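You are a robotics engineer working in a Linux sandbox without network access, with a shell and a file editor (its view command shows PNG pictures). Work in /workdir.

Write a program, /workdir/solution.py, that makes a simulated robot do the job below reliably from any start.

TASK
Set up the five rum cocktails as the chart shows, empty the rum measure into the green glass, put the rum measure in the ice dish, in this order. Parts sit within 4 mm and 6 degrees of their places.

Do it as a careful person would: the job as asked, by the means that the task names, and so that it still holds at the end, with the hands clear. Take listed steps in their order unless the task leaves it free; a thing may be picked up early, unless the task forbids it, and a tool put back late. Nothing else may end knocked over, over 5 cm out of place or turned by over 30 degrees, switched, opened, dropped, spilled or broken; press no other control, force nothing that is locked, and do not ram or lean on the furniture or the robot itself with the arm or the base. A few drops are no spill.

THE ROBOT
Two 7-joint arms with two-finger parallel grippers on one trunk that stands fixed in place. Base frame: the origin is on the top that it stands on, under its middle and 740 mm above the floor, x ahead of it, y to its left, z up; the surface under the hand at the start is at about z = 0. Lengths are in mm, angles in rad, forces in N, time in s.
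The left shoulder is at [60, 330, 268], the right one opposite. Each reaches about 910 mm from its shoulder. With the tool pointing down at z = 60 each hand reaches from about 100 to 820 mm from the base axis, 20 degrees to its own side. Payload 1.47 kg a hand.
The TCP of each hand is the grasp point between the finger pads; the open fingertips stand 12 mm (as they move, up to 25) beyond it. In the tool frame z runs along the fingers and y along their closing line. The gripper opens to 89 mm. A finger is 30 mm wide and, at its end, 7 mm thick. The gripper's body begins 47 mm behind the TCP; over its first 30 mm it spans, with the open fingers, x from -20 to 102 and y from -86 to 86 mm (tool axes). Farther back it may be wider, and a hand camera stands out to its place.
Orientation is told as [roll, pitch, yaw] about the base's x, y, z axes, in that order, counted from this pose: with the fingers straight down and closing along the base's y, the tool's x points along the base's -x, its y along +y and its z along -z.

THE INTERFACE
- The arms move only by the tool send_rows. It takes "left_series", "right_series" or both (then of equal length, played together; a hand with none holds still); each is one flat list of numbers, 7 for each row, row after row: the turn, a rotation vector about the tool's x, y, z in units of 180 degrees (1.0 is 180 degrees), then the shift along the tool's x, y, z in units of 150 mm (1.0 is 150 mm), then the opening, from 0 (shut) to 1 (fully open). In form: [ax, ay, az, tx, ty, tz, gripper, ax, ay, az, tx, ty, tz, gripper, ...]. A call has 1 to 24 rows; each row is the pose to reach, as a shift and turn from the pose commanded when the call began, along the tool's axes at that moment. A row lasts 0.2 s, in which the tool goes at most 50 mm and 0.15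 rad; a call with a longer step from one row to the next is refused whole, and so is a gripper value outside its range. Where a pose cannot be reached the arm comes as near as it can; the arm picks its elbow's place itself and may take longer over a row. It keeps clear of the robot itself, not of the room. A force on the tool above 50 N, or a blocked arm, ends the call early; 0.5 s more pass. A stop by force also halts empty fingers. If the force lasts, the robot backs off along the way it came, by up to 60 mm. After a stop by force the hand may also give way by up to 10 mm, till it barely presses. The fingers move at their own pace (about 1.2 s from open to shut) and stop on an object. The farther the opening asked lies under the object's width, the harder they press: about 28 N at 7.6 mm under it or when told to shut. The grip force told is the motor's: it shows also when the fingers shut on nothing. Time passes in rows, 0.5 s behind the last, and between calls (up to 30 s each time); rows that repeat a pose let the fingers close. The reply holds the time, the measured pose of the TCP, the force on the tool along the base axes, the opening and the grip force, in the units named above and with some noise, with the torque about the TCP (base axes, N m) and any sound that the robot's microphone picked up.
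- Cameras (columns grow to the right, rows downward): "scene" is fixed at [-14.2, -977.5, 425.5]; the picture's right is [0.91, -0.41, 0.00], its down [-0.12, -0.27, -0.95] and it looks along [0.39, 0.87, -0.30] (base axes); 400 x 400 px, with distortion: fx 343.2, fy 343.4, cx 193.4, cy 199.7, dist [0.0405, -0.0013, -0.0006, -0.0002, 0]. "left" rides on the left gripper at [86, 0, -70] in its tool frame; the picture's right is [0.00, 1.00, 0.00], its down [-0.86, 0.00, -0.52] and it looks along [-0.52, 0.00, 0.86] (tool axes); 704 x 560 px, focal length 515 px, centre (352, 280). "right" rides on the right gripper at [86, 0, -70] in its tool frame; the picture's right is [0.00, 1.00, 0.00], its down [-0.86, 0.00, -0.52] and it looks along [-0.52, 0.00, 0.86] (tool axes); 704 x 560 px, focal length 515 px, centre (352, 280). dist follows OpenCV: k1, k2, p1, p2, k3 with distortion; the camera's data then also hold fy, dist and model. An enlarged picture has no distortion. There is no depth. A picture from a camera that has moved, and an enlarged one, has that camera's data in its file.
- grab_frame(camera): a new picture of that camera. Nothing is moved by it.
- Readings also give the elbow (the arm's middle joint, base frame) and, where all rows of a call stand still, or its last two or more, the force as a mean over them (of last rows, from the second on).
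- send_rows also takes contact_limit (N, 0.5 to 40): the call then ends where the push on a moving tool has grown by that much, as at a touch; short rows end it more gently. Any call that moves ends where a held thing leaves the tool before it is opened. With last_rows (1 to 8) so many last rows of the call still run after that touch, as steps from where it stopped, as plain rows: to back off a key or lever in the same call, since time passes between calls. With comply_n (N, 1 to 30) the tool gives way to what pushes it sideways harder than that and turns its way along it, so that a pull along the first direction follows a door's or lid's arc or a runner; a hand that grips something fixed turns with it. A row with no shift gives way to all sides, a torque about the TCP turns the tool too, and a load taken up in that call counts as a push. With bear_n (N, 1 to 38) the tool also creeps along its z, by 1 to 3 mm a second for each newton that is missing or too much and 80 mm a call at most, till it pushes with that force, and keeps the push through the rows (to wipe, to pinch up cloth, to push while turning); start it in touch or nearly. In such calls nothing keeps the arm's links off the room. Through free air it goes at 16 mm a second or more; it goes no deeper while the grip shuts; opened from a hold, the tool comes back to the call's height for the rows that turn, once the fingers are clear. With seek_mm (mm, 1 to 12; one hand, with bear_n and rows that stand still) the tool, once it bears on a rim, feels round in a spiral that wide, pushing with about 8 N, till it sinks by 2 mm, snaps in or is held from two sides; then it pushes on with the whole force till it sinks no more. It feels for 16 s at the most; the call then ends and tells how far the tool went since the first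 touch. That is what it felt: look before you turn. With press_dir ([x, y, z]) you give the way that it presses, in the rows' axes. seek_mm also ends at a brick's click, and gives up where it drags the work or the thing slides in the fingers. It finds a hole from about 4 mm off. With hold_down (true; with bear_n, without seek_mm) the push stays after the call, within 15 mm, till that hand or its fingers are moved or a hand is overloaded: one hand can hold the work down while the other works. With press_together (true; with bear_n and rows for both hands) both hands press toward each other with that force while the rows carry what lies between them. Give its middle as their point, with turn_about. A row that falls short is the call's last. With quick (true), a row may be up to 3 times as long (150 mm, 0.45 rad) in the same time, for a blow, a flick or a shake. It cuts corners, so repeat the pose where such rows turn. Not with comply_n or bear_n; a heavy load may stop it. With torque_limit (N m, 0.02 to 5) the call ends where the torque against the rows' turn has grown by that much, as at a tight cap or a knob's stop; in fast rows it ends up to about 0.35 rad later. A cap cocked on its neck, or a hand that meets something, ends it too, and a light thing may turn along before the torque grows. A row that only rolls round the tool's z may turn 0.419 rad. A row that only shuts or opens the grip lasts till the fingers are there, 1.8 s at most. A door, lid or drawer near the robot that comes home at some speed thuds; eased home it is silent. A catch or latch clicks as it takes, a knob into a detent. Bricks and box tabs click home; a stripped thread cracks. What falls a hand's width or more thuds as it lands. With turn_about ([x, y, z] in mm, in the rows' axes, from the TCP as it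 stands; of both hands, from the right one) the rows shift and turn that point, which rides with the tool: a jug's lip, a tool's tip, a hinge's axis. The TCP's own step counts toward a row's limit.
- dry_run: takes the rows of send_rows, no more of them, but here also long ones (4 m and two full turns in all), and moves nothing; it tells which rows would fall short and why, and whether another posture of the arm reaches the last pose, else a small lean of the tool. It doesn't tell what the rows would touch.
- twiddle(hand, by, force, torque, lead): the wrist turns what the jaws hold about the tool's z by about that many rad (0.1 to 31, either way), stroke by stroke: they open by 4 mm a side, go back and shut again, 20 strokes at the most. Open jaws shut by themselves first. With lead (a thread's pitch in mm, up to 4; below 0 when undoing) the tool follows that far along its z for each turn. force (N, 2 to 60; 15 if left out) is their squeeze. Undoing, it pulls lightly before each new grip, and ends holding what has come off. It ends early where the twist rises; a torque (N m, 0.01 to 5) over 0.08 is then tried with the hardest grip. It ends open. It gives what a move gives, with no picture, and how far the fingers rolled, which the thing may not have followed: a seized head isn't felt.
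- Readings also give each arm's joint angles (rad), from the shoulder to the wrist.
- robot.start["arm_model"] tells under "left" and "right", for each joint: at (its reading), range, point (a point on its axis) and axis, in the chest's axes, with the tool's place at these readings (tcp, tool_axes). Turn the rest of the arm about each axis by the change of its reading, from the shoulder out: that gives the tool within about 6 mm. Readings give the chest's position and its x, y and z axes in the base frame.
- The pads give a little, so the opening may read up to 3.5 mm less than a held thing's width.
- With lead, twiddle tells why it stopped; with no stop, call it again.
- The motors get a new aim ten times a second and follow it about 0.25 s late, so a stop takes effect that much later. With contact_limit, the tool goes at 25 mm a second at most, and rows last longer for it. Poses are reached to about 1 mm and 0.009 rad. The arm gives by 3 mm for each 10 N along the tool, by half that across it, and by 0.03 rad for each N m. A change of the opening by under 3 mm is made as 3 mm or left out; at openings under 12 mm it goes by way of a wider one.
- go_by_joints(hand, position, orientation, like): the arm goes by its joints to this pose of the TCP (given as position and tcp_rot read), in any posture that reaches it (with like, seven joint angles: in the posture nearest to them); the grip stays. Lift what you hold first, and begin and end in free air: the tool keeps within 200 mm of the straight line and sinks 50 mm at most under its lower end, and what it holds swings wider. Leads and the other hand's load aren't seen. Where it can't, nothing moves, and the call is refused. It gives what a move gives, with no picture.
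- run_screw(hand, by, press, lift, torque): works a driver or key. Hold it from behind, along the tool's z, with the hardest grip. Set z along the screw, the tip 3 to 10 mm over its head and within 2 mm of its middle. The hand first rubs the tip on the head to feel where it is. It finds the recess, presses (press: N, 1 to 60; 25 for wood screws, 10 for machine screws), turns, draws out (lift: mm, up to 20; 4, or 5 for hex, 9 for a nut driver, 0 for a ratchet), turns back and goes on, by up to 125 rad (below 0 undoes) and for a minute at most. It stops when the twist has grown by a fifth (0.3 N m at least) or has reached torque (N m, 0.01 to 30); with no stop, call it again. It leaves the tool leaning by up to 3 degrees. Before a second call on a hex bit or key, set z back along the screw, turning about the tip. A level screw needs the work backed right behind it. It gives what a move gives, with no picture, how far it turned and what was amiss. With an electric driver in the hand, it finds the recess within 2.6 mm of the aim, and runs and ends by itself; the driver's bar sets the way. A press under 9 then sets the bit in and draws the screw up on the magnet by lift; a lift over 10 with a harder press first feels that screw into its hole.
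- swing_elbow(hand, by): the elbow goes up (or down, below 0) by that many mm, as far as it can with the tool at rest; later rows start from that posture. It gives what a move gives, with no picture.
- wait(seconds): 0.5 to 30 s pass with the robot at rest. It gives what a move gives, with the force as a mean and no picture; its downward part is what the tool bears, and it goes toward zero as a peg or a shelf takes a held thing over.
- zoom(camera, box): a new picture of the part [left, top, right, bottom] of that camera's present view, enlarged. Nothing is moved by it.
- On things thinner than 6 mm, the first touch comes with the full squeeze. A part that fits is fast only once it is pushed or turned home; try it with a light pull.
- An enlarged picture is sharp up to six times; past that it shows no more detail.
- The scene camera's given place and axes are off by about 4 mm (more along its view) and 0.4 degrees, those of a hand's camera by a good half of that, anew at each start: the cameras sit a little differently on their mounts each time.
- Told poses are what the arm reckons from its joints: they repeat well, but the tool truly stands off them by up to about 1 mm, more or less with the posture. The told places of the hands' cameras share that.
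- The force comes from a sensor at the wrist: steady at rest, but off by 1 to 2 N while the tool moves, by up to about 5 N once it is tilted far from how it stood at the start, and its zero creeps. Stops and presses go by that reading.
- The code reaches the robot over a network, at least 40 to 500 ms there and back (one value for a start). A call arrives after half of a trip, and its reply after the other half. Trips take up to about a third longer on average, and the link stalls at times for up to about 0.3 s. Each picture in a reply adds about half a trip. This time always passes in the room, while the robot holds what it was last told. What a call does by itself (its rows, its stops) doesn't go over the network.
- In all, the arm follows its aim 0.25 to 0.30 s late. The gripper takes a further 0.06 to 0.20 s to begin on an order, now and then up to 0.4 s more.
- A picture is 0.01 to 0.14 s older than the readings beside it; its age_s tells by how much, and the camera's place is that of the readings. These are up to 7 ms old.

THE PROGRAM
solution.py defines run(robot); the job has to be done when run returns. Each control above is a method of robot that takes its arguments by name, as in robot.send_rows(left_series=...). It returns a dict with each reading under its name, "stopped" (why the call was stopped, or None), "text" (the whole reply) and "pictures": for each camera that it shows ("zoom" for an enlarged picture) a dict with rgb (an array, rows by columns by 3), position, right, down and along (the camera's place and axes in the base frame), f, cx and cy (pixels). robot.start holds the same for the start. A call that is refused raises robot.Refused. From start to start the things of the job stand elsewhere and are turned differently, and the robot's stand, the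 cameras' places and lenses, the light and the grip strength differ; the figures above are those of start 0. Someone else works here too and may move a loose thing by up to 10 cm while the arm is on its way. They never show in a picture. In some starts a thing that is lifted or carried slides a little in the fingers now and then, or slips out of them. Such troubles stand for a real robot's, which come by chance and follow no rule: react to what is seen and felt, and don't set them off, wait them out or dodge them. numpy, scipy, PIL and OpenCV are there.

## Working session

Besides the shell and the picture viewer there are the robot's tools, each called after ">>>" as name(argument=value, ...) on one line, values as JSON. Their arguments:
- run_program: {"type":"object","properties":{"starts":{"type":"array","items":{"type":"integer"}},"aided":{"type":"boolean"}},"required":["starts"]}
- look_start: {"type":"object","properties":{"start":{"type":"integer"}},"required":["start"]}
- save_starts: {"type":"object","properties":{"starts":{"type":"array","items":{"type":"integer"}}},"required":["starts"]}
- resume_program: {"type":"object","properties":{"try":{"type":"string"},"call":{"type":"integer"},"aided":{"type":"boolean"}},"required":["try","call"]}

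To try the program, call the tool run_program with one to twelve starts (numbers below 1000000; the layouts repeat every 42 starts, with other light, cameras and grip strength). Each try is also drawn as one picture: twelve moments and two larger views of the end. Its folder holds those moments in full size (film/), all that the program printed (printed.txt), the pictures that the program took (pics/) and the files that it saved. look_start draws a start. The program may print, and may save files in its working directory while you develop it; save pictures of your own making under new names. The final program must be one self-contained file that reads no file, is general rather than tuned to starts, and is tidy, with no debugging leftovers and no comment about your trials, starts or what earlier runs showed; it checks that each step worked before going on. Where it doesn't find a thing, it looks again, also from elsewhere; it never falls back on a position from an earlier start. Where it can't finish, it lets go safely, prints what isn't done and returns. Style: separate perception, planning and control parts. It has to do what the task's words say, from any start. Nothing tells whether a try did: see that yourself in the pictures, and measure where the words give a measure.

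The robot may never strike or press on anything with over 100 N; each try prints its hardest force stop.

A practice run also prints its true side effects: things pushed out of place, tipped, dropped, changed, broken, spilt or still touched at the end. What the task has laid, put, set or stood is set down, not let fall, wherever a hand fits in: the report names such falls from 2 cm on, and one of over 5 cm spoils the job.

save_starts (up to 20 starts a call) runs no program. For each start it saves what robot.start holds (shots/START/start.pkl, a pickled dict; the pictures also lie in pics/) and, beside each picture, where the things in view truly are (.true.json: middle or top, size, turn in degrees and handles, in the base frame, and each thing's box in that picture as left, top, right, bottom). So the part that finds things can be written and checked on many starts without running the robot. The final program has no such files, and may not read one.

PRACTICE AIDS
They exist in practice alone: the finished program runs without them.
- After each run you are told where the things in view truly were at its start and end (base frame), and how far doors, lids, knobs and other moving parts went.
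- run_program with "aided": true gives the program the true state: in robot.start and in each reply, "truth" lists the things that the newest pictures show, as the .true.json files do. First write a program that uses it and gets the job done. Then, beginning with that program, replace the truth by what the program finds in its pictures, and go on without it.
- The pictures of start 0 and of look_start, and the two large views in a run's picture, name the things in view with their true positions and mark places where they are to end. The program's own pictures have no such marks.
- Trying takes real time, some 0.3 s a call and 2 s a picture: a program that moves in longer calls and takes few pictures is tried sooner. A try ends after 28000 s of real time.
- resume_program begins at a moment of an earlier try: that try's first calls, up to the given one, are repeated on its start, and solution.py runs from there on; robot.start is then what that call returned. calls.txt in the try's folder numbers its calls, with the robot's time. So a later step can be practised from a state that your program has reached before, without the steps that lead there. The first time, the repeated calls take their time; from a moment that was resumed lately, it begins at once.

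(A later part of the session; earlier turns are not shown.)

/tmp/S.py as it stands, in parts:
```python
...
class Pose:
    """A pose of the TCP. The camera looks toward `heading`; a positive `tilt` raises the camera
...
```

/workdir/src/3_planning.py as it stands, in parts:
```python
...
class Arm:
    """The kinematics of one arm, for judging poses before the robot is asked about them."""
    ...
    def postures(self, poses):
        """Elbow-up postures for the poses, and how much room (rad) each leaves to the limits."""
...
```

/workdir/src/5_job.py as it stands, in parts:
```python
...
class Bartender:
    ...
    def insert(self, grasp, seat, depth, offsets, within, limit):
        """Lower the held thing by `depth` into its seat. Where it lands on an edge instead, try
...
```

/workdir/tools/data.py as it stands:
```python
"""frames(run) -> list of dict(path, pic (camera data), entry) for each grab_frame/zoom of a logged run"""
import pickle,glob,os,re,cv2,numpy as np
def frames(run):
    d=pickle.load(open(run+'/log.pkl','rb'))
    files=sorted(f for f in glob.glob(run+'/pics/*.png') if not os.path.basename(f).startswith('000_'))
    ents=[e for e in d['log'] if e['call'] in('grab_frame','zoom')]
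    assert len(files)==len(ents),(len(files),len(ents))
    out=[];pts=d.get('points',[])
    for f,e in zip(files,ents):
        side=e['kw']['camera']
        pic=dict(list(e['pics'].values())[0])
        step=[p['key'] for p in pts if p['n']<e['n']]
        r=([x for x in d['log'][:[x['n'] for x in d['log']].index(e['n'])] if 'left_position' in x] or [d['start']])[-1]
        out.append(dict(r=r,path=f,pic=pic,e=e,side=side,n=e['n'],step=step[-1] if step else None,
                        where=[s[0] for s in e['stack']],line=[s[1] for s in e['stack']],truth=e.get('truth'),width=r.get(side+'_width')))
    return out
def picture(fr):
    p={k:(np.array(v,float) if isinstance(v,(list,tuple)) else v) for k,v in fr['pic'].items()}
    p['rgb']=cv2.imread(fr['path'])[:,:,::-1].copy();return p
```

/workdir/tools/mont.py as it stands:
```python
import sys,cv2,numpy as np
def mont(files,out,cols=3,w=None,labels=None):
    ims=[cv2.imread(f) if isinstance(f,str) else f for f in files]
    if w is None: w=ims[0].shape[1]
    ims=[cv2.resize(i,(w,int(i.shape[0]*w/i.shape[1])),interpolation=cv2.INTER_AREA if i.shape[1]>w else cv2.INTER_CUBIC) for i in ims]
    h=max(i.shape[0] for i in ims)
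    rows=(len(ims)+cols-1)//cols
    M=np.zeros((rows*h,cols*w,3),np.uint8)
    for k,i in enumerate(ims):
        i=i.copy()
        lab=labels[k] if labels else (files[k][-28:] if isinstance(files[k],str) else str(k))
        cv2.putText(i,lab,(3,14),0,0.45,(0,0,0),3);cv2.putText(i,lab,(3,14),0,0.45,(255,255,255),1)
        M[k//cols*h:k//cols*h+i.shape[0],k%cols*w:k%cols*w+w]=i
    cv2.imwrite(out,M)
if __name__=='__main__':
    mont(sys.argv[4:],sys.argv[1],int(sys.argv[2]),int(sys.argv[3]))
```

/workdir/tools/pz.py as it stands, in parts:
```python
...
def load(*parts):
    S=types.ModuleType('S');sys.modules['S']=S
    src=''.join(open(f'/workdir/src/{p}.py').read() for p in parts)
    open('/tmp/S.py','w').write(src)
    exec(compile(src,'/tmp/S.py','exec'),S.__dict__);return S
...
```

```bash
cd /workdir; cat runs/026_start1/log.txt | cut -c1-170; cat tools/lg.py
```

```text
[0] == place_glass green
[29] cand board [262.03  14.34] 0.78 True
[29] cand board [263.94 106.27] 0.64 False
[29] cand board [260.17 -77.7 ] 0.6 False
[29] cand board [262.33  23.06] 0.5 False
[29] cand dish [352.97 353.77] 0.76 True
[29] cand dish [352.96 360.56] 0.55 False
[29] cand dish [343.7  355.88] 0.47 False
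[29] cand rack [ 347.02 -290.21] 0.82 True
[29] cand rack [ 361.09 -290.  ] 0.59 False
[29] cand rack [ 323.85 -290.67] 0.56 False
[29] cand rack [ 371.56 -289.75] 0.54 False
[29] cand glass [ 405.76 -119.35] 0.89 True
[29] cand glass [450.81  66.87] 0.88 True
[29] cand glass [460.47 222.82] 0.88 True
[29] cand glass [ 489.29 -239.17] 0.78 True
[29] cand glass [  81.13 -217.28] 0.67 True
[29] colours ['green', 'blue', 'orange', 'yellow', 'red'] [[0.03, 0.01, 0.74, 0.03, 0.09], [0.0, 0.01, 0.11, 0.0, 0.15], [0.0, 0.03, 0.02, 0.0, 0.05], [0.08, 0.0, 0.06, 0
[29] cand measure [376.2  500.41] 0.63 True
[29]   ice peaks [0.59, 0.58, 0.34, 0.12]
[29] found board 262 14 269; dish 353 354 89; rack 347 -290 91; orange glass 406 -119 0; red glass 451 67 0; yellow glass 489 -239 0; green glass 81 -217 0; measure 376 5
[65] cand glass [460.65 222.89] 0.89 True
[65] cand glass [ 406.76 -119.72] 0.87 False
[65] cand glass [451.13  66.68] 0.87 False
[65] cand glass [ 490.02 -238.82] 0.78 False
[65] cand glass [  81.59 -216.69] 0.68 False
[65] colours ['blue'] [[0.3]]
[65] found board 262 14 269; dish 353 354 89; rack 347 -290 91; orange glass 406 -119 0; red glass 451 67 0; yellow glass 489 -239 0; green glass 81 -217 0; measure 376 5
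[69] DRY (row 12: the arm would meet the other arm; short by 17.0 mm and 0.087 
[70] DRY (row 20: the arm would meet the other arm; short by 14.0 mm and 0.017 
[71] DRY (row 12: the arm would meet the other arm; short by 17.0 mm and 0.07 r
[72] DRY (row 20: the arm would meet the other arm; short by 16.0 mm and 0.035 
[73] DRY (row 10: the arm would meet the other arm; short by 4.0 mm and 0.035 r
[74] DRY (row 19: the arm would meet the other arm; short by 8.0 mm and 0.017 r
[76] DRY (row 13: the arm would meet the other arm; short by 76.0 mm and 0.0 ra
[77] DRY (row 21: the arm would meet the other arm; short by 76.0 mm and 0.0 ra
[78] DRY (row 13: the arm would meet the other arm; short by 78.0 mm and 0.0 ra
[79] DRY (row 21: the arm would meet the other arm; short by 78.0 mm and 0.0 ra
[80] DRY (row 13: the arm would meet the other arm; short by 77.0 mm and 0.0 ra
[81] DRY (row 21: the arm would meet the other arm; short by 77.0 mm and 0.0 ra
[85] plan right 0.85 0.14
[90]   loc green glass [ 1.73 -0.04  0.88] 0.0 s0.96 m0.96 v1.00
[92]   loc green glass [-0.5  -0.14  1.01] 0.0 s0.64 m0.64 v0.96
[105]   loc board [ 1.03 -0.64  0.12] -0.0 s0.73 m0.73 v0.17
[107]   loc board [-0.04 -0.28  0.  ] -0.0 s0.79 m0.79 v0.20
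[110]   insert [0. 0. 0.] True [ 0.09 -0.63  0.4 ] [-0.3 -0.4  0. ]
[113]   loc green glass [ 0.56 -0.37  1.11] 0.0 s0.71 m0.71 v0.89
[113] == place_glass blue
[116] plan right 0.0 2.59
[120]   loc blue glass [ 1.32 -0.04  0.61] 0.0 s0.85 m0.85 v1.00
[122]   loc blue glass [0.06 0.17 0.3 ] 0.0 s0.82 m0.82 v1.00
[133]   loc board [0.14 0.44 0.6 ] 0.0 s0.79 m0.79 v0.31
[135]   loc board [0.26 0.06 0.2 ] -0.0 s0.77 m0.77 v0.13
[139]   insert [0. 0. 0.] True [ 0.75 -0.06  0.3 ] [ 0.2 -0.4 -1. ]
[142]   loc blue glass [0.25 0.29 0.3 ] 0.0 s0.77 m0.77 v1.00
[142] == place_glass orange
[148] plan right 0.0 2.6
[152]   loc orange glass [ 1.63 -0.28  0.42] 0.0 s0.80 m0.80 v1.00
[154]   loc orange glass [ 0.18 -0.08  0.47] 0.0 s0.65 m0.65 v1.00
[165]   loc board [ 0.09 -0.23  0.28] 0.0 s0.82 m0.82 v0.26
[167]   loc board [-0.03  0.06  0.42] -0.1 s0.75 m0.75 v0.10
[170]   insert [0. 0. 0.] True [ 0.46  0.17 -0.1 ] [ 0.1 -0.2  0.5]
[173]   loc orange glass [0.04 0.16 0.38] 0.0 s0.75 m0.75 v1.00
[173] == place_glass yellow
[176] plan right 0.0 2.49
[180]   loc yellow glass [1.24 0.09 0.36] 0.0 s0.83 m0.83 v1.00
[182]   loc yellow glass [0.03 0.18 0.63] 0.0 s0.82 m0.82 v1.00
[192]   loc board [0.31 0.56 0.47] 0.1 s0.74 m0.74 v0.21
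[194]   loc board [ 2.34 -0.01  2.82] 0.1 s0.44 m0.44 v0.10
[197]   insert [0. 0. 0.] True [-0.37 -0.05  0.1 ] [ 0.1 -0.3  0.4]
[200]   loc yellow glass [-0.6  -0.38  0.43] 0.0 s0.78 m0.78 v1.00
[200] == place_glass red
[207] plan left 0.0 2.49
[211]   loc red glass [ 0.96 -0.48  0.38] 0.0 s0.82 m0.82 v1.00
[213]   loc red glass [ 0.64 -0.36  0.3 ] 0.0 s0.80 m0.80 v1.00
[224]   loc board [-3.2  -0.78  0.4 ] -0.0 s0.80 m0.80 v0.31
[226]   loc board [0.1  0.26 0.14] 0.0 s0.79 m0.79 v0.22
[229]   insert [0. 0. 0.] True [0.19 0.02 0.2 ] [-0.1 -0.1 -1.3]
[232]   loc red glass [-0.36  0.18  0.33] 0.0 s0.85 m0.85 v1.00
[232] == add_ice green
[239] plan right 0.0 2.43
[243]   loc ice [1.06 1.04 0.08] -0.5 s0.38 m0.13 v1.00
[243] Trouble: the ice is not where it was.
[244] DRY (row 1: the arm is stretched; short by 12.0 mm and 0.0 rad; no clear p
[245] DRY (row 1: the arm is stretched; short by 25.0 mm and 0.017 rad; no clear
[252] cand dish [354.23 353.65] 0.79 True
[252] cand dish [354.19 359.11] 0.55 False
[252] cand dish [353.96 346.22] 0.47 False
[252] cand dish [347.16 352.41] 0.4 False
[252]   ice peaks [0.59, 0.57, 0.21, 0.08]
[252] found board 263 14 -91; rack 347 -290 91; measure 376 500 0; orange 415 -289 91; lemon 381 -290 91; lime 347 -290 91; pineapple 313 -291 91; lime 279 -291 91; dish 
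[256] plan right 0.0 2.43
[260]   loc ice [ 0.31 -0.16  0.11] 5.3 s0.42 m0.29 v1.00
[262]   loc ice [ 0.56 -0.21 -0.87] -0.8 s0.60 m0.59 v1.00
[273]   loc green glass [0.06 0.06 0.61] 0.0 s0.84 m0.84 v0.70
[275]   loc green glass [-0.14  0.27  0.52] 0.0 s0.84 m0.84 v0.62
[284] == add_ice blue
[291] plan left 0.0 2.38
[295]   loc ice [-0.47  0.91  0.04] 2.1 s0.49 m0.49 v1.00
[297]   loc ice [-0.02 -0.16 -0.91] 0.0 s0.56 m0.61 v1.00
[308]   loc blue glass [-0.36 -0.55  0.27] 0.0 s0.87 m0.87 v0.69
[310]   loc blue glass [-0.29  0.08  0.25] 0.0 s0.78 m0.78 v0.61
[319] == add_ice orange
[322] plan left 0.0 2.5
[326]   loc ice [-0.54  0.4  -0.24] -1.6 s0.45 m0.65 v1.00
[328]   loc ice [-0.39  0.54 -0.91] -0.8 s0.49 m0.63 v1.00
[339]   loc orange glass [-0.65  0.04  0.17] 0.0 s0.79 m0.79 v0.70
[341]   loc orange glass [ 0.18 -0.19  0.2 ] 0.0 s0.78 m0.78 v0.63
[350] == garnish green
[353] plan left 0.0 2.4
[357]   loc lime [ 0.57 -0.09 -0.03] 0.0 s0.72 m0.72 v1.00
[359]   loc lime [-0.12  0.04 -0.1 ] 0.0 s0.67 m0.67 v1.00
[360]   kinds lime {'lime': 0.67, 'lemon': 0.5, 'orange': 0.45, 'pineapple': 0.63}
[370]   loc green glass [-0.35 -0.6   0.29] 0.0 s0.81 m0.81 v0.69
[372]   loc green glass [-0.02 -0.02  0.43] 0.0 s0.69 m0.69 v0.58
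[375]   insert [ 0. -0.  0.] True [ 0.6  -0.15  0.3 ] [ 0.  -0.2  0.4]
[379]   loc lime [-0.28  0.81 -0.14] 0.0 s0.77 m0.77 v1.00
[379] == garnish blue
[382] plan left 0.0 2.44
[386]   loc lime [ 1.   -0.26  0.14] 0.0 s0.79 m0.79 v1.00
[388]   loc lime [-0.47 -0.    0.23] 0.0 s0.65 m0.65 v1.00
[389]   kinds lime {'lime': 0.65, 'lemon': 0.63, 'orange': 0.46, 'pineapple': 0.6}
[399]   loc blue glass [0.14 0.23 0.1 ] 0.0 s0.79 m0.79 v0.69
[401]   loc blue glass [ 0.11 -0.39  0.42] 0.0 s0.71 m0.71 v0.57
[406]   insert [ 0. -0.  0.] True [ 0.12 -0.18 -0.3 ] [ 0.2 -0.4  0.3]
[410]   loc lime [-0.71  1.11 -0.05] 0.0 s0.71 m0.71 v1.00
[410] == garnish orange
[417] plan right 0.0 2.43
[421]   loc orange [ 1.14 -0.49  0.11] 0.0 s0.71 m0.71 v1.00
[423]   loc orange [-0.04  0.09  0.06] 0.0 s0.77 m0.77 v1.00
[424]   kinds orange {'lime': 0.47, 'lemon': 0.62, 'orange': 0.77, 'pineapple': 0.47}
[433]   loc orange glass [0.1  0.04 0.6 ] 0.0 s0.77 m0.77 v0.93
[435]   loc orange glass [0.21 0.17 0.55] 0.0 s0.86 m0.86 v0.93
[440]   insert [ 0. -0.  0.] True [ 0.75 -0.17 -0.4 ] [-0.1 -0.9  1.2]
[444]   loc orange [0.54 0.27 0.43] 0.0 s0.81 m0.81 v1.00
[444] == garnish yellow
[451] plan left 0.0 2.48
[455]   loc pineapple [ 0.56 -0.64  0.09] 0.0 s0.71 m0.71 v1.00
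[457]   loc pineapple [0.12 1.03 0.12] 0.0 s0.83 m0.83 v1.00
[458]   kinds pineapple {'lime': 0.68, 'lemon': 0.6, 'orange': 0.6, 'pineapple': 0.83}
[468]   loc yellow glass [-0.77 -0.13  0.13] 0.0 s0.84 m0.84 v0.69
[470]   loc yellow glass [ 0.19 -0.14  0.36] 0.0 s0.70 m0.70 v0.58
[473]   insert [ 0. -0.  0.] True [ 0.71 -0.38 22.2 ] [ 0.2 -0.5  0.3]
[477]   insert [-0.48  0.88 -0.  ] True [-0.59  0.62 -1.7 ] [-0.3 -0.3  1.2]
[481]   loc pineapple [-0.01  0.14  0.  ] 0.0 s0.58 m0.58 v1.00
[481] == garnish red
[484] plan left 0.0 2.58
[488]   loc lemon [ 0.02 -0.37  0.21] 0.0 s0.77 m0.77 v1.00
[490]   loc lemon [ 0.45 -0.15  0.37] 0.0 s0.85 m0.85 v1.00
[491]   kinds lemon {'lime': 0.7, 'lemon': 0.85, 'orange': 0.57, 'pineapple': 0.72}
[501]   loc red glass [0.09 0.54 0.16] 0.0 s0.86 m0.86 v0.70
[503]   loc red glass [-0.04 -0.52  0.37] 0.0 s0.79 m0.79 v0.59
[507]   insert [ 0. -0.  0.] True [-0.14 -0.23  0.1 ] [-0.1 -0.3  1.2]
[511]   loc lemon [-0.47 -0.14  0.62] 0.0 s0.83 m0.83 v1.00
[511] == add_rum
[515] plan left 0.95 1.93
[520]   loc measure [ 1.55 -0.81  0.6 ] 0.0 s0.85 m0.85 v1.00
[522]   loc measure [-0.08  0.32  0.53] 0.0 s0.69 m0.69 v1.00
[533]   loc green glass [0.31 0.2  0.65] 0.0 s0.75 m0.75 v0.79
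[545]   out of sight dish 0.0
[547]   loc dish [ 0.93 -0.37 -2.21] -0.2 s0.91 m0.91 v0.44
[550]   insert [0. 0. 0.] True [0.62 0.19 0.11] [ 0.2 -0.7  0.8]
[553]   loc measure [0.56 0.37 0.1 ] 0.0 s0.66 m0.66 v0.98
[553] == <lambda>
[557] All done.
real 950s {'go_by_joints': 79, 'dry_run': 36, 'send_rows': 639, 'grab_frame': 128, 'wait': 5}
import sys,pickle
d=pickle.load(open(sys.argv[1]+'/log.pkl','rb'));a,b=int(sys.argv[2]),int(sys.argv[3]);mode=sys.argv[4] if len(sys.argv)>4 else 'j'
for e in d['log'][a-1:b]:
    if e["call"] in("refused","dry_run",'grab_frame','zoom'):
        if mode!='j':print(e['n'],e['call'],e['stack'][-2:])
        continue
    s='left' if 'left_series' in e['kw'] or e['kw'].get('hand')=='left' else 'right'
    if e['call']=='wait': s=last
    last=s
    if mode=='j': print(e['n'],e['time'],s[0],e[s+'_position'],e[s+'_tcp_rot'],e[s+'_joint angles'],e['stack'][-3][0],(e['stopped'] or '')[:30])
    else: print(e['n'],e['time'],s[0],e[s+'_position'],e[s+'_tcp_rot'],'F',e[s+'_contact_force'],'w',e[s+'_width'],e[s+'_finger_force'],e['stack'][-2][0],(e['stopped'] or '')[:30])
```

```bash
cd /workdir; cat tools/layout.py | head -60; python3 - <<'E'
import pickle,numpy as np
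d=pickle.load(open('shots/0/start.pkl','rb'))
for s in('left','right'): print(s,d['arm_model'][s]['range'])
E
grep -v "cand\|loc " runs/026_start7/log.txt | cut -c1-150 | tail -32; grep -v "cand\|loc " runs/026_start29/log.txt | cut -c1-150 | tail -22; ls /tmp/*.py
```

```text
import pickle,numpy as np
def world_of(S,s):
    """truth World of layout s, with gaps filled; S = solution namespace (module)"""
    L=pickle.load(open('/workdir/layouts.pkl','rb'))[s%42]
    w=S.World(); fr=[]
    for t in L:
        n=t['name']
        if n=='dish': w.dish=S.Thing('dish',np.array([*t['top'][:2],0.]),np.radians(t['yaw']));continue
        if n in('recipe chart','leaflet','ice dish'): continue
        th=S.Thing({'tasting':'board','garnish':'rack','rum':'measure'}.get(n.split()[0],n.split()[0]),np.array([*t['centre'][:2],t['foot_top_z'][0]],float),np.radians(t['yaw']))
        if n.endswith('glass'): th.colour=th.kind;th.kind='glass';w.glasses[th.colour]=th
        elif th.kind=='ice': w.ice.append(th)
        elif th.kind in S.FRUIT_SIZES: fr.append(th)
        else: setattr(w,th.kind,th)
    o=[f for f in fr if f.kind=='orange'][0]
    w.rack=S.Thing('rack',S.at_height(o.point(0,-68),0),o.yaw)
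    w.fruit=[S.Thing(k,w.rack.point(0,34*(i-2),5),o.yaw) for i,k in enumerate(['lime','pineapple','lime','lemon','orange'])]
    return w
left [[-3.05433, 3.05433], [-2.02458, 2.05949], [-3.05433, 3.05433], [-0.05236, 3.15905], [-3.05433, 3.05433], [-1.65806, 3.10669], [-3.05433, 3.05433]]
right [[-3.05433, 3.05433], [-2.02458, 2.05949], [-3.05433, 3.05433], [-0.05236, 3.15905], [-3.05433, 3.05433], [-1.65806, 3.10669], [-3.05433, 3.05433]]
[398] DRY (row 1: the arm is stretched; short by 8.0 mm and 0.017 rad; another p
[398] Trouble: the left hand finds no way there.
[399] DRY (row 9: the arm is stretched; short by 3.0 mm and 0.0 rad; another pos
[400] DRY (row 1: the arm is stretched; short by 8.0 mm and 0.017 rad; another p
[400] Trouble: the left hand finds no way there.
[401] DRY (row 7: the arm is stretched; short by 3.0 mm and 0.0 rad; another pos
[402] DRY (row 1: the arm is stretched; short by 8.0 mm and 0.017 rad; another p
[402] Trouble: the left hand finds no way there.
[403] DRY (row 8: the arm is stretched; short by 3.0 mm and 0.0 rad; another pos
[404] DRY (row 1: the arm is stretched; short by 8.0 mm and 0.017 rad; another p
[404] Trouble: the left hand finds no way there.
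[404] == <lambda>
[405] DRY (row 6: the arm is stretched; short by 3.0 mm and 0.0 rad; another pos
[406] DRY (row 1: the arm is stretched; short by 8.0 mm and 0.017 rad; another p
[406] Trouble: the left hand finds no way there.
[407] DRY (row 7: the arm is stretched; short by 3.0 mm and 0.0 rad; another pos
[408] DRY (row 1: the arm is stretched; short by 8.0 mm and 0.017 rad; another p
[408] Trouble: the left hand finds no way there.
[409] DRY (row 8: the arm is stretched; short by 3.0 mm and 0.0 rad; another pos
[410] DRY (row 1: the arm is stretched; short by 8.0 mm and 0.017 rad; another p
[410] Trouble: the left hand finds no way there.
[411] DRY (row 8: the arm is stretched; short by 3.0 mm and 0.0 rad; another pos
[412] DRY (row 1: the arm is stretched; short by 8.0 mm and 0.017 rad; another p
[412] Trouble: the left hand finds no way there.
[413] DRY (row 8: the arm is stretched; short by 3.0 mm and 0.0 rad; another pos
[414] DRY (row 1: the arm is stretched; short by 8.0 mm and 0.017 rad; another p
[414] Trouble: the left hand finds no way there.
[415] DRY (row 8: the arm is stretched; short by 3.0 mm and 0.0 rad; another pos
[416] DRY (row 1: the arm is stretched; short by 8.0 mm and 0.017 rad; another p
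[416] Trouble: the left hand finds no way there.
[416] Not done: put the orange on the orange glass; put the pineapple on the yellow glass; put the lemon on the red glass; pour the rum and put the me
real 688s {'go_by_joints': 38, 'dry_run': 30, 'send_rows': 460, 'grab_frame': 96}
[478] Trouble: the left hand finds no way there.
[478] == <lambda>
[479] DRY (row 11: joint 2, 7 at its end (1 is at the shoulder); short by 17.0 m
[480] DRY (row 14: joint 6, 7 at its end (1 is at the shoulder); short by 0.0 mm
[480] Trouble: the left hand finds no way there.
[481] DRY (row 11: joint 2, 7 at its end (1 is at the shoulder); short by 17.0 m
[482] DRY (row 14: joint 6, 7 at its end (1 is at the shoulder); short by 0.0 mm
[482] Trouble: the left hand finds no way there.
[483] DRY (row 11: joint 2, 7 at its end (1 is at the shoulder); short by 17.0 m
[484] DRY (row 14: joint 6, 7 at its end (1 is at the shoulder); short by 0.0 mm
[484] Trouble: the left hand finds no way there.
[485] DRY (row 11: joint 2, 7 at its end (1 is at the shoulder); short by 17.0 m
[486] DRY (row 14: joint 6, 7 at its end (1 is at the shoulder); short by 0.0 mm
[486] Trouble: the left hand finds no way there.
[487] DRY (row 11: joint 2, 7 at its end (1 is at the shoulder); short by 17.0 m
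[488] DRY (row 14: joint 6, 7 at its end (1 is at the shoulder); short by 0.0 mm
[488] Trouble: the left hand finds no way there.
[489] DRY (row 11: joint 2, 7 at its end (1 is at the shoulder); short by 17.0 m
[490] DRY (row 14: joint 6, 7 at its end (1 is at the shoulder); short by 0.0 mm
[490] Trouble: the left hand finds no way there.
[490] Not done: pour the rum and put the measure into the dish
real 912s {'go_by_joints': 37, 'dry_run': 49, 'send_rows': 638, 'grab_frame': 130}
/tmp/S.py
/tmp/an.py
/tmp/body.py
/tmp/chk.py
/tmp/chk2.py
/tmp/chk3.py
/tmp/chk4.py
/tmp/fing.py
/tmp/sol.py
/tmp/t1.py
/tmp/t10.py
/tmp/t11.py
/tmp/t12.py
/tmp/t13.py
/tmp/t14.py
/tmp/t15.py
/tmp/t16.py
/tmp/t17.py
/tmp/t18.py
/tmp/t19.py
/tmp/t2.py
/tmp/t3.py
/tmp/t4.py
/tmp/t5.py
/tmp/t6.py
/tmp/t7.py
/tmp/t8.py
/tmp/t9.py
```

```bash
cd /workdir; grep -v "cand\|loc " runs/026_start7/log.txt | cut -c1-150 | grep -n -B3 -A12 "garnish orange" | head -40;  grep -v "cand\|loc " runs/026_start29/log.txt | cut -c1-150 | grep -A14 "add_rum"; cat /tmp/chk4.py
```

```text
43-[342] plan right -0.45 1.79
44-[350]   kinds lime {'lime': 0.76, 'lemon': 0.6, 'orange': 0.44, 'pineapple': 0.62}
45-[367]   insert [ 0. -0.  0.] True [ 0.45  0.19 -0.2 ] [-0.1  0.   0.3]
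46:[371] == garnish orange
47-[378] plan left 0.25 2.17
48-[380] DRY (row 12: the arm is stretched; short by 5.0 mm and 0.0 rad; another po
49-[386]   kinds orange {'lime': 0.51, 'lemon': 0.68, 'orange': 0.81, 'pineapple': 0.55}
50-[393] Trouble: the left arm fell short.
51-[395] DRY (row 7: the arm is stretched; short by 3.0 mm and 0.0 rad; another pos
52-[396] DRY (row 1: the arm is stretched; short by 8.0 mm and 0.017 rad; another p
53-[396] Trouble: the left hand finds no way there.
54-[397] DRY (row 8: the arm is stretched; short by 3.0 mm and 0.0 rad; another pos
55-[398] DRY (row 1: the arm is stretched; short by 8.0 mm and 0.017 rad; another p
56-[398] Trouble: the left hand finds no way there.
57-[399] DRY (row 9: the arm is stretched; short by 3.0 mm and 0.0 rad; another pos
58-[400] DRY (row 1: the arm is stretched; short by 8.0 mm and 0.017 rad; another p
[439] == add_rum
[443] plan left 0.95 2.0
[467] Trouble: the left arm fell short.
[469] DRY (row 11: joint 2, 7 at its end (1 is at the shoulder); short by 17.0 m
[470] DRY (row 14: joint 6, 7 at its end (1 is at the shoulder); short by 0.0 mm
[470] Trouble: the left hand finds no way there.
[471] DRY (row 11: joint 2, 7 at its end (1 is at the shoulder); short by 17.0 m
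[472] DRY (row 14: joint 6, 7 at its end (1 is at the shoulder); short by 0.0 mm
[472] Trouble: the left hand finds no way there.
[473] DRY (row 11: joint 2, 7 at its end (1 is at the shoulder); short by 17.0 m
[474] DRY (row 14: joint 6, 7 at its end (1 is at the shoulder); short by 0.0 mm
[474] Trouble: the left hand finds no way there.
[475] DRY (row 11: joint 2, 7 at its end (1 is at the shoulder); short by 17.0 m
[476] DRY (row 14: joint 6, 7 at its end (1 is at the shoulder); short by 0.0 mm
[476] Trouble: the left hand finds no way there.
import sys;sys.path[:0]=['/tmp','/workdir/tools']
import sol as S,pickle,numpy as np,time
from sol import *
from layout import world_of
np.set_printoptions(precision=2,suppress=True,linewidth=200)
s=9
w=world_of(S,s)
st=pickle.load(open(f'/workdir/shots/{s}/start.pkl','rb'))
a=Arm(st['arm_model']['left'],np.array(st['chest position']))
for c,k,_ in CHART:
    w.glasses[c].foot=w.well(c);o=w.board.yaw+FRUIT_BEARING
    w.garnishes[c]=Thing(k,w.well(c)+27.9*bearing(o)+(82-FRUIT_SIZES[k][2])*UP,o)
w.ice=[];w.fruit=[]
m=w.measure;room=Room(w,[m]);g=w.glasses['green'];H=hold_for('measure')
for t in(0.9,-0.6):
  for skew in(0,0.3,0.55):
    for h in(0,1.57,3.14,4.71):
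        P=pouring(H.foot(t),aimed(h,t),-np.sign(t)*bearing(h+skew),g)
        j,sl=a.postures(P);hand=spheres_at(P,hand_spheres(42));L=a.link_spheres(j)
        print(t,skew,h,'gap',room.gap(hand).round(),'tr',np.minimum(trunk_gap(a,hand,85),trunk_gap(a,L,45)).min().round(),'sl',sl.min().round(2),'link',room.gap(L).min().round())
```

```bash
cd /workdir; python3 tools/lg.py runs/026_start7 378 394 j | cut -c1-190; python3 tools/lg.py runs/026_start29 443 468 j | cut -c1-190
```

```text
379 522.3 l [350.4, 129.8, 319.5] [0.002, 0.004, 2.54] [0.581, -0.433, 0.016, 2.197, 0.009, 1.374, -0.007] take 
382 526.8 l [281.1, -402.5, 188.5] [-0.002, 0.241, 2.005] [1.243, 1.189, 0.246, 0.377, -0.279, 1.349, 0.202] travel 
384 528.7 l [279.9, -398.5, 98.4] [-0.003, 0.241, 2.007] [1.208, 1.065, 0.173, 0.864, -0.223, 0.99, 0.241] take 
386 530.2 l [279.9, -398.6, 98.8] [-0.002, 0.241, 2.007] [1.208, 1.065, 0.173, 0.864, -0.223, 0.99, 0.241] take 
387 533.0 l [280.2, -398.7, 68.9] [-0.002, 0.241, 2.007] [1.208, 1.1, 0.169, 0.887, -0.229, 0.934, 0.246] shift 
388 534.4 l [282.4, -405.5, 70.2] [-0.002, 0.241, 2.007] [1.216, 1.154, 0.168, 0.782, -0.225, 0.981, 0.236] take 
389 535.9 l [282.1, -406.6, 70.0] [-0.002, 0.241, 2.007] [1.22, 1.162, 0.168, 0.766, -0.225, 0.988, 0.236] take 
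390 537.0 l [282.0, -406.6, 70.0] [-0.002, 0.241, 2.007] [1.22, 1.162, 0.168, 0.766, -0.225, 0.988, 0.236] take 
392 539.1 l [281.2, -406.7, 87.8] [-0.002, 0.241, 2.005] [1.222, 1.141, 0.169, 0.754, -0.222, 1.021, 0.234] shift 
393 540.6 l [281.0, -406.5, 173.9] [0.0, 0.244, 2.004] [1.26, 1.222, 0.166, 0.356, -0.201, 1.328, 0.187] rise 
394 541.9 l [281.1, -403.7, 185.8] [0.0, 0.244, 2.004] [1.26, 1.196, 0.154, 0.37, -0.187, 1.34, 0.183] rise 
444 671.3 l [364.1, 27.6, 189.9] [-0.005, 0.002, 2.157] [0.974, -0.094, -0.185, 2.258, -0.028, 0.972, -0.18] take 
446 676.3 l [318.5, 352.9, 190.8] [0.007, 0.546, -2.229] [0.049, -1.068, 0.255, 3.035, -0.326, 0.927, 1.279] travel 
447 680.9 l [131.3, 579.6, 190.1] [0.005, 0.944, -0.26] [-1.168, -0.321, 0.501, 2.62, -0.607, 1.436, 2.431] travel 
449 683.2 l [131.8, 578.8, 90.1] [0.005, 0.946, -0.262] [-1.196, 0.01, 0.51, 2.656, -0.771, 1.262, 2.745] take 
451 685.1 l [132.4, 579.3, 90.0] [0.005, 0.946, -0.262] [-1.196, 0.014, 0.51, 2.653, -0.773, 1.264, 2.745] take 
452 689.0 l [132.4, 579.5, 39.3] [0.005, 0.946, -0.262] [-1.18, 0.223, 0.463, 2.621, -0.902, 1.211, 2.916] shift 
453 690.6 l [129.2, 578.7, 40.1] [0.005, 0.944, -0.262] [-1.182, 0.213, 0.461, 2.634, -0.902, 1.206, 2.913] take 
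454 692.9 l [129.3, 578.7, 40.1] [0.003, 0.944, -0.264] [-1.182, 0.213, 0.461, 2.634, -0.902, 1.206, 2.913] take 
456 695.4 l [129.5, 578.8, 58.1] [0.005, 0.944, -0.262] [-1.18, 0.138, 0.469, 2.646, -0.855, 1.222, 2.854] shift 
457 698.2 l [128.3, 578.8, 189.5] [0.005, 0.946, -0.262] [-1.161, -0.33, 0.49, 2.63, -0.609, 1.433, 2.428] rise 
460 704.0 l [372.7, 512.5, 205.2] [0.014, 0.951, -1.417] [-0.805, -0.37, 0.742, 2.608, -0.843, 1.047, 2.142] travel 
461 709.1 l [372.2, 512.8, 204.4] [-0.005, 0.957, -3.087] [0.251, -0.763, -1.173, 2.628, -2.889, -0.222, 1.932] travel 
462 714.2 l [293.6, 448.3, 204.3] [0.232, 0.607, 1.993] [1.389, -0.384, -2.101, 2.091, -2.96, -1.265, 1.155] travel 
464 716.7 l [293.6, 448.4, 144.6] [0.23, 0.607, 1.993] [1.515, -0.49, -2.244, 2.135, -3.018, -1.119, 1.134] add_rum 
466 721.0 l [296.9, 445.1, 134.8] [0.415, 0.124, 2.07] [2.513, -0.33, -3.049, 2.073, -3.067, -1.162, 1.464] add_rum 
467 722.4 l [297.6, 441.7, 135.2] [0.424, 0.126, 2.079] [2.515, -0.332, -3.044, 2.073, -3.06, -1.168, 1.477] add_rum 
468 724.5 l [297.9, 441.8, 190.6] [0.423, 0.125, 2.079] [2.482, -0.237, -3.005, 2.025, -3.061, -1.309, 1.494] rise 
```

```bash
cd /workdir; cat > /tmp/k1.py <<'E'
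import sys;sys.path.insert(0,'/workdir/tools')
from pz import *
S=load('1_facts','2a_core','2b_find','3_planning')
st=pickle.load(open('/workdir/shots/0/start.pkl','rb'))
a=S.Arm(st['arm_model']['left'],np.array(st['chest position']))
for tilt in(0,0.65,0.95,1.1):
  for z in(190,320,450):
    row=[]
    for r in(310,370,450,550):
        P=[S.Pose(np.array([60+r,330,z],float),np.pi+tw,tilt) for tw in np.linspace(-1.5,1.5,13)]
        j,s=a.postures(P);row.append(f'r{r}: j6min {j[:,5].min():.2f} j5max {abs(j[:,4]).max():.2f} j4max {j[:,3].max():.2f} s{s.min():.2f}')
    print(tilt,z,' | '.join(row))
E
python3 /tmp/k1.py
```

```text
0 190 r310: j6min 1.02 j5max 0.00 j4max 2.63 s0.53 | r370: j6min 0.98 j5max 0.00 j4max 2.45 s0.71 | r450: j6min 0.98 j5max 0.00 j4max 2.18 s0.98 | r550: j6min 1.07 j5max 0.00 j4max 1.77 s1.39
0 320 r310: j6min 1.42 j5max 0.00 j4max 2.30 s0.86 | r370: j6min 1.37 j5max 0.00 j4max 2.14 s1.01 | r450: j6min 1.35 j5max 0.00 j4max 1.89 s1.27 | r550: j6min 1.43 j5max 0.00 j4max 1.46 s1.51
0 450 r310: j6min 1.77 j5max 0.00 j4max 1.84 s1.32 | r370: j6min 1.74 j5max 0.00 j4max 1.69 s1.37 | r450: j6min 1.74 j5max 0.00 j4max 1.41 s1.36 | r550: j6min 1.92 j5max 0.00 j4max 0.75 s0.80
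0.65 190 r310: j6min 0.37 j5max 0.72 j4max 3.20 s-0.04 | r370: j6min 0.11 j5max 0.82 j4max 3.02 s0.14 | r450: j6min 0.01 j5max 0.96 j4max 2.76 s0.40 | r550: j6min 0.03 j5max 0.96 j4max 2.42 s0.74
0.65 320 r310: j6min 0.81 j5max 0.60 j4max 2.85 s0.31 | r370: j6min 0.62 j5max 0.64 j4max 2.74 s0.42 | r450: j6min 0.48 j5max 0.69 j4max 2.54 s0.62 | r550: j6min 0.42 j5max 0.70 j4max 2.24 s0.92
0.65 450 r310: j6min 1.10 j5max 0.60 j4max 2.42 s0.74 | r370: j6min 0.97 j5max 0.62 j4max 2.34 s0.82 | r450: j6min 0.85 j5max 0.65 j4max 2.18 s0.98 | r550: j6min 0.80 j5max 0.64 j4max 1.90 s1.09
0.95 190 r310: j6min -0.10 j5max 1.09 j4max 3.43 s-0.27 | r370: j6min -0.53 j5max 1.33 j4max 3.19 s-0.03 | r450: j6min -0.59 j5max 1.45 j4max 2.92 s0.24 | r550: j6min -0.52 j5max 2.20 j4max 2.58 s0.58
0.95 320 r310: j6min 0.52 j5max 0.87 j4max 3.11 s0.05 | r370: j6min 0.21 j5max 0.96 j4max 2.99 s0.17 | r450: j6min -0.01 j5max 1.08 j4max 2.78 s0.37 | r550: j6min -0.09 j5max 1.21 j4max 2.47 s0.68
0.95 450 r310: j6min 0.76 j5max 0.86 j4max 2.69 s0.47 | r370: j6min 0.58 j5max 0.90 j4max 2.62 s0.54 | r450: j6min 0.41 j5max 0.94 j4max 2.47 s0.69 | r550: j6min 0.31 j5max 0.96 j4max 2.21 s0.95
1.1 190 r310: j6min -0.85 j5max 1.27 j4max 3.43 s-0.27 | r370: j6min -0.99 j5max 1.48 j4max 3.21 s-0.05 | r450: j6min -0.93 j5max 1.61 j4max 2.94 s0.22 | r550: j6min -1.42 j5max 1.99 j4max 2.60 s-0.06
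1.1 320 r310: j6min 0.37 j5max 1.00 j4max 3.24 s-0.08 | r370: j6min -0.06 j5max 1.10 j4max 3.10 s0.06 | r450: j6min -0.30 j5max 1.30 j4max 2.88 s0.28 | r550: j6min -0.36 j5max 1.56 j4max 2.55 s0.60
1.1 450 r310: j6min 0.58 j5max 0.97 j4max 2.83 s0.33 | r370: j6min 0.37 j5max 1.02 j4max 2.75 s0.41 | r450: j6min 0.17 j5max 1.09 j4max 2.60 s0.56 | r550: j6min 0.05 j5max 1.15 j4max 2.33 s0.83
```

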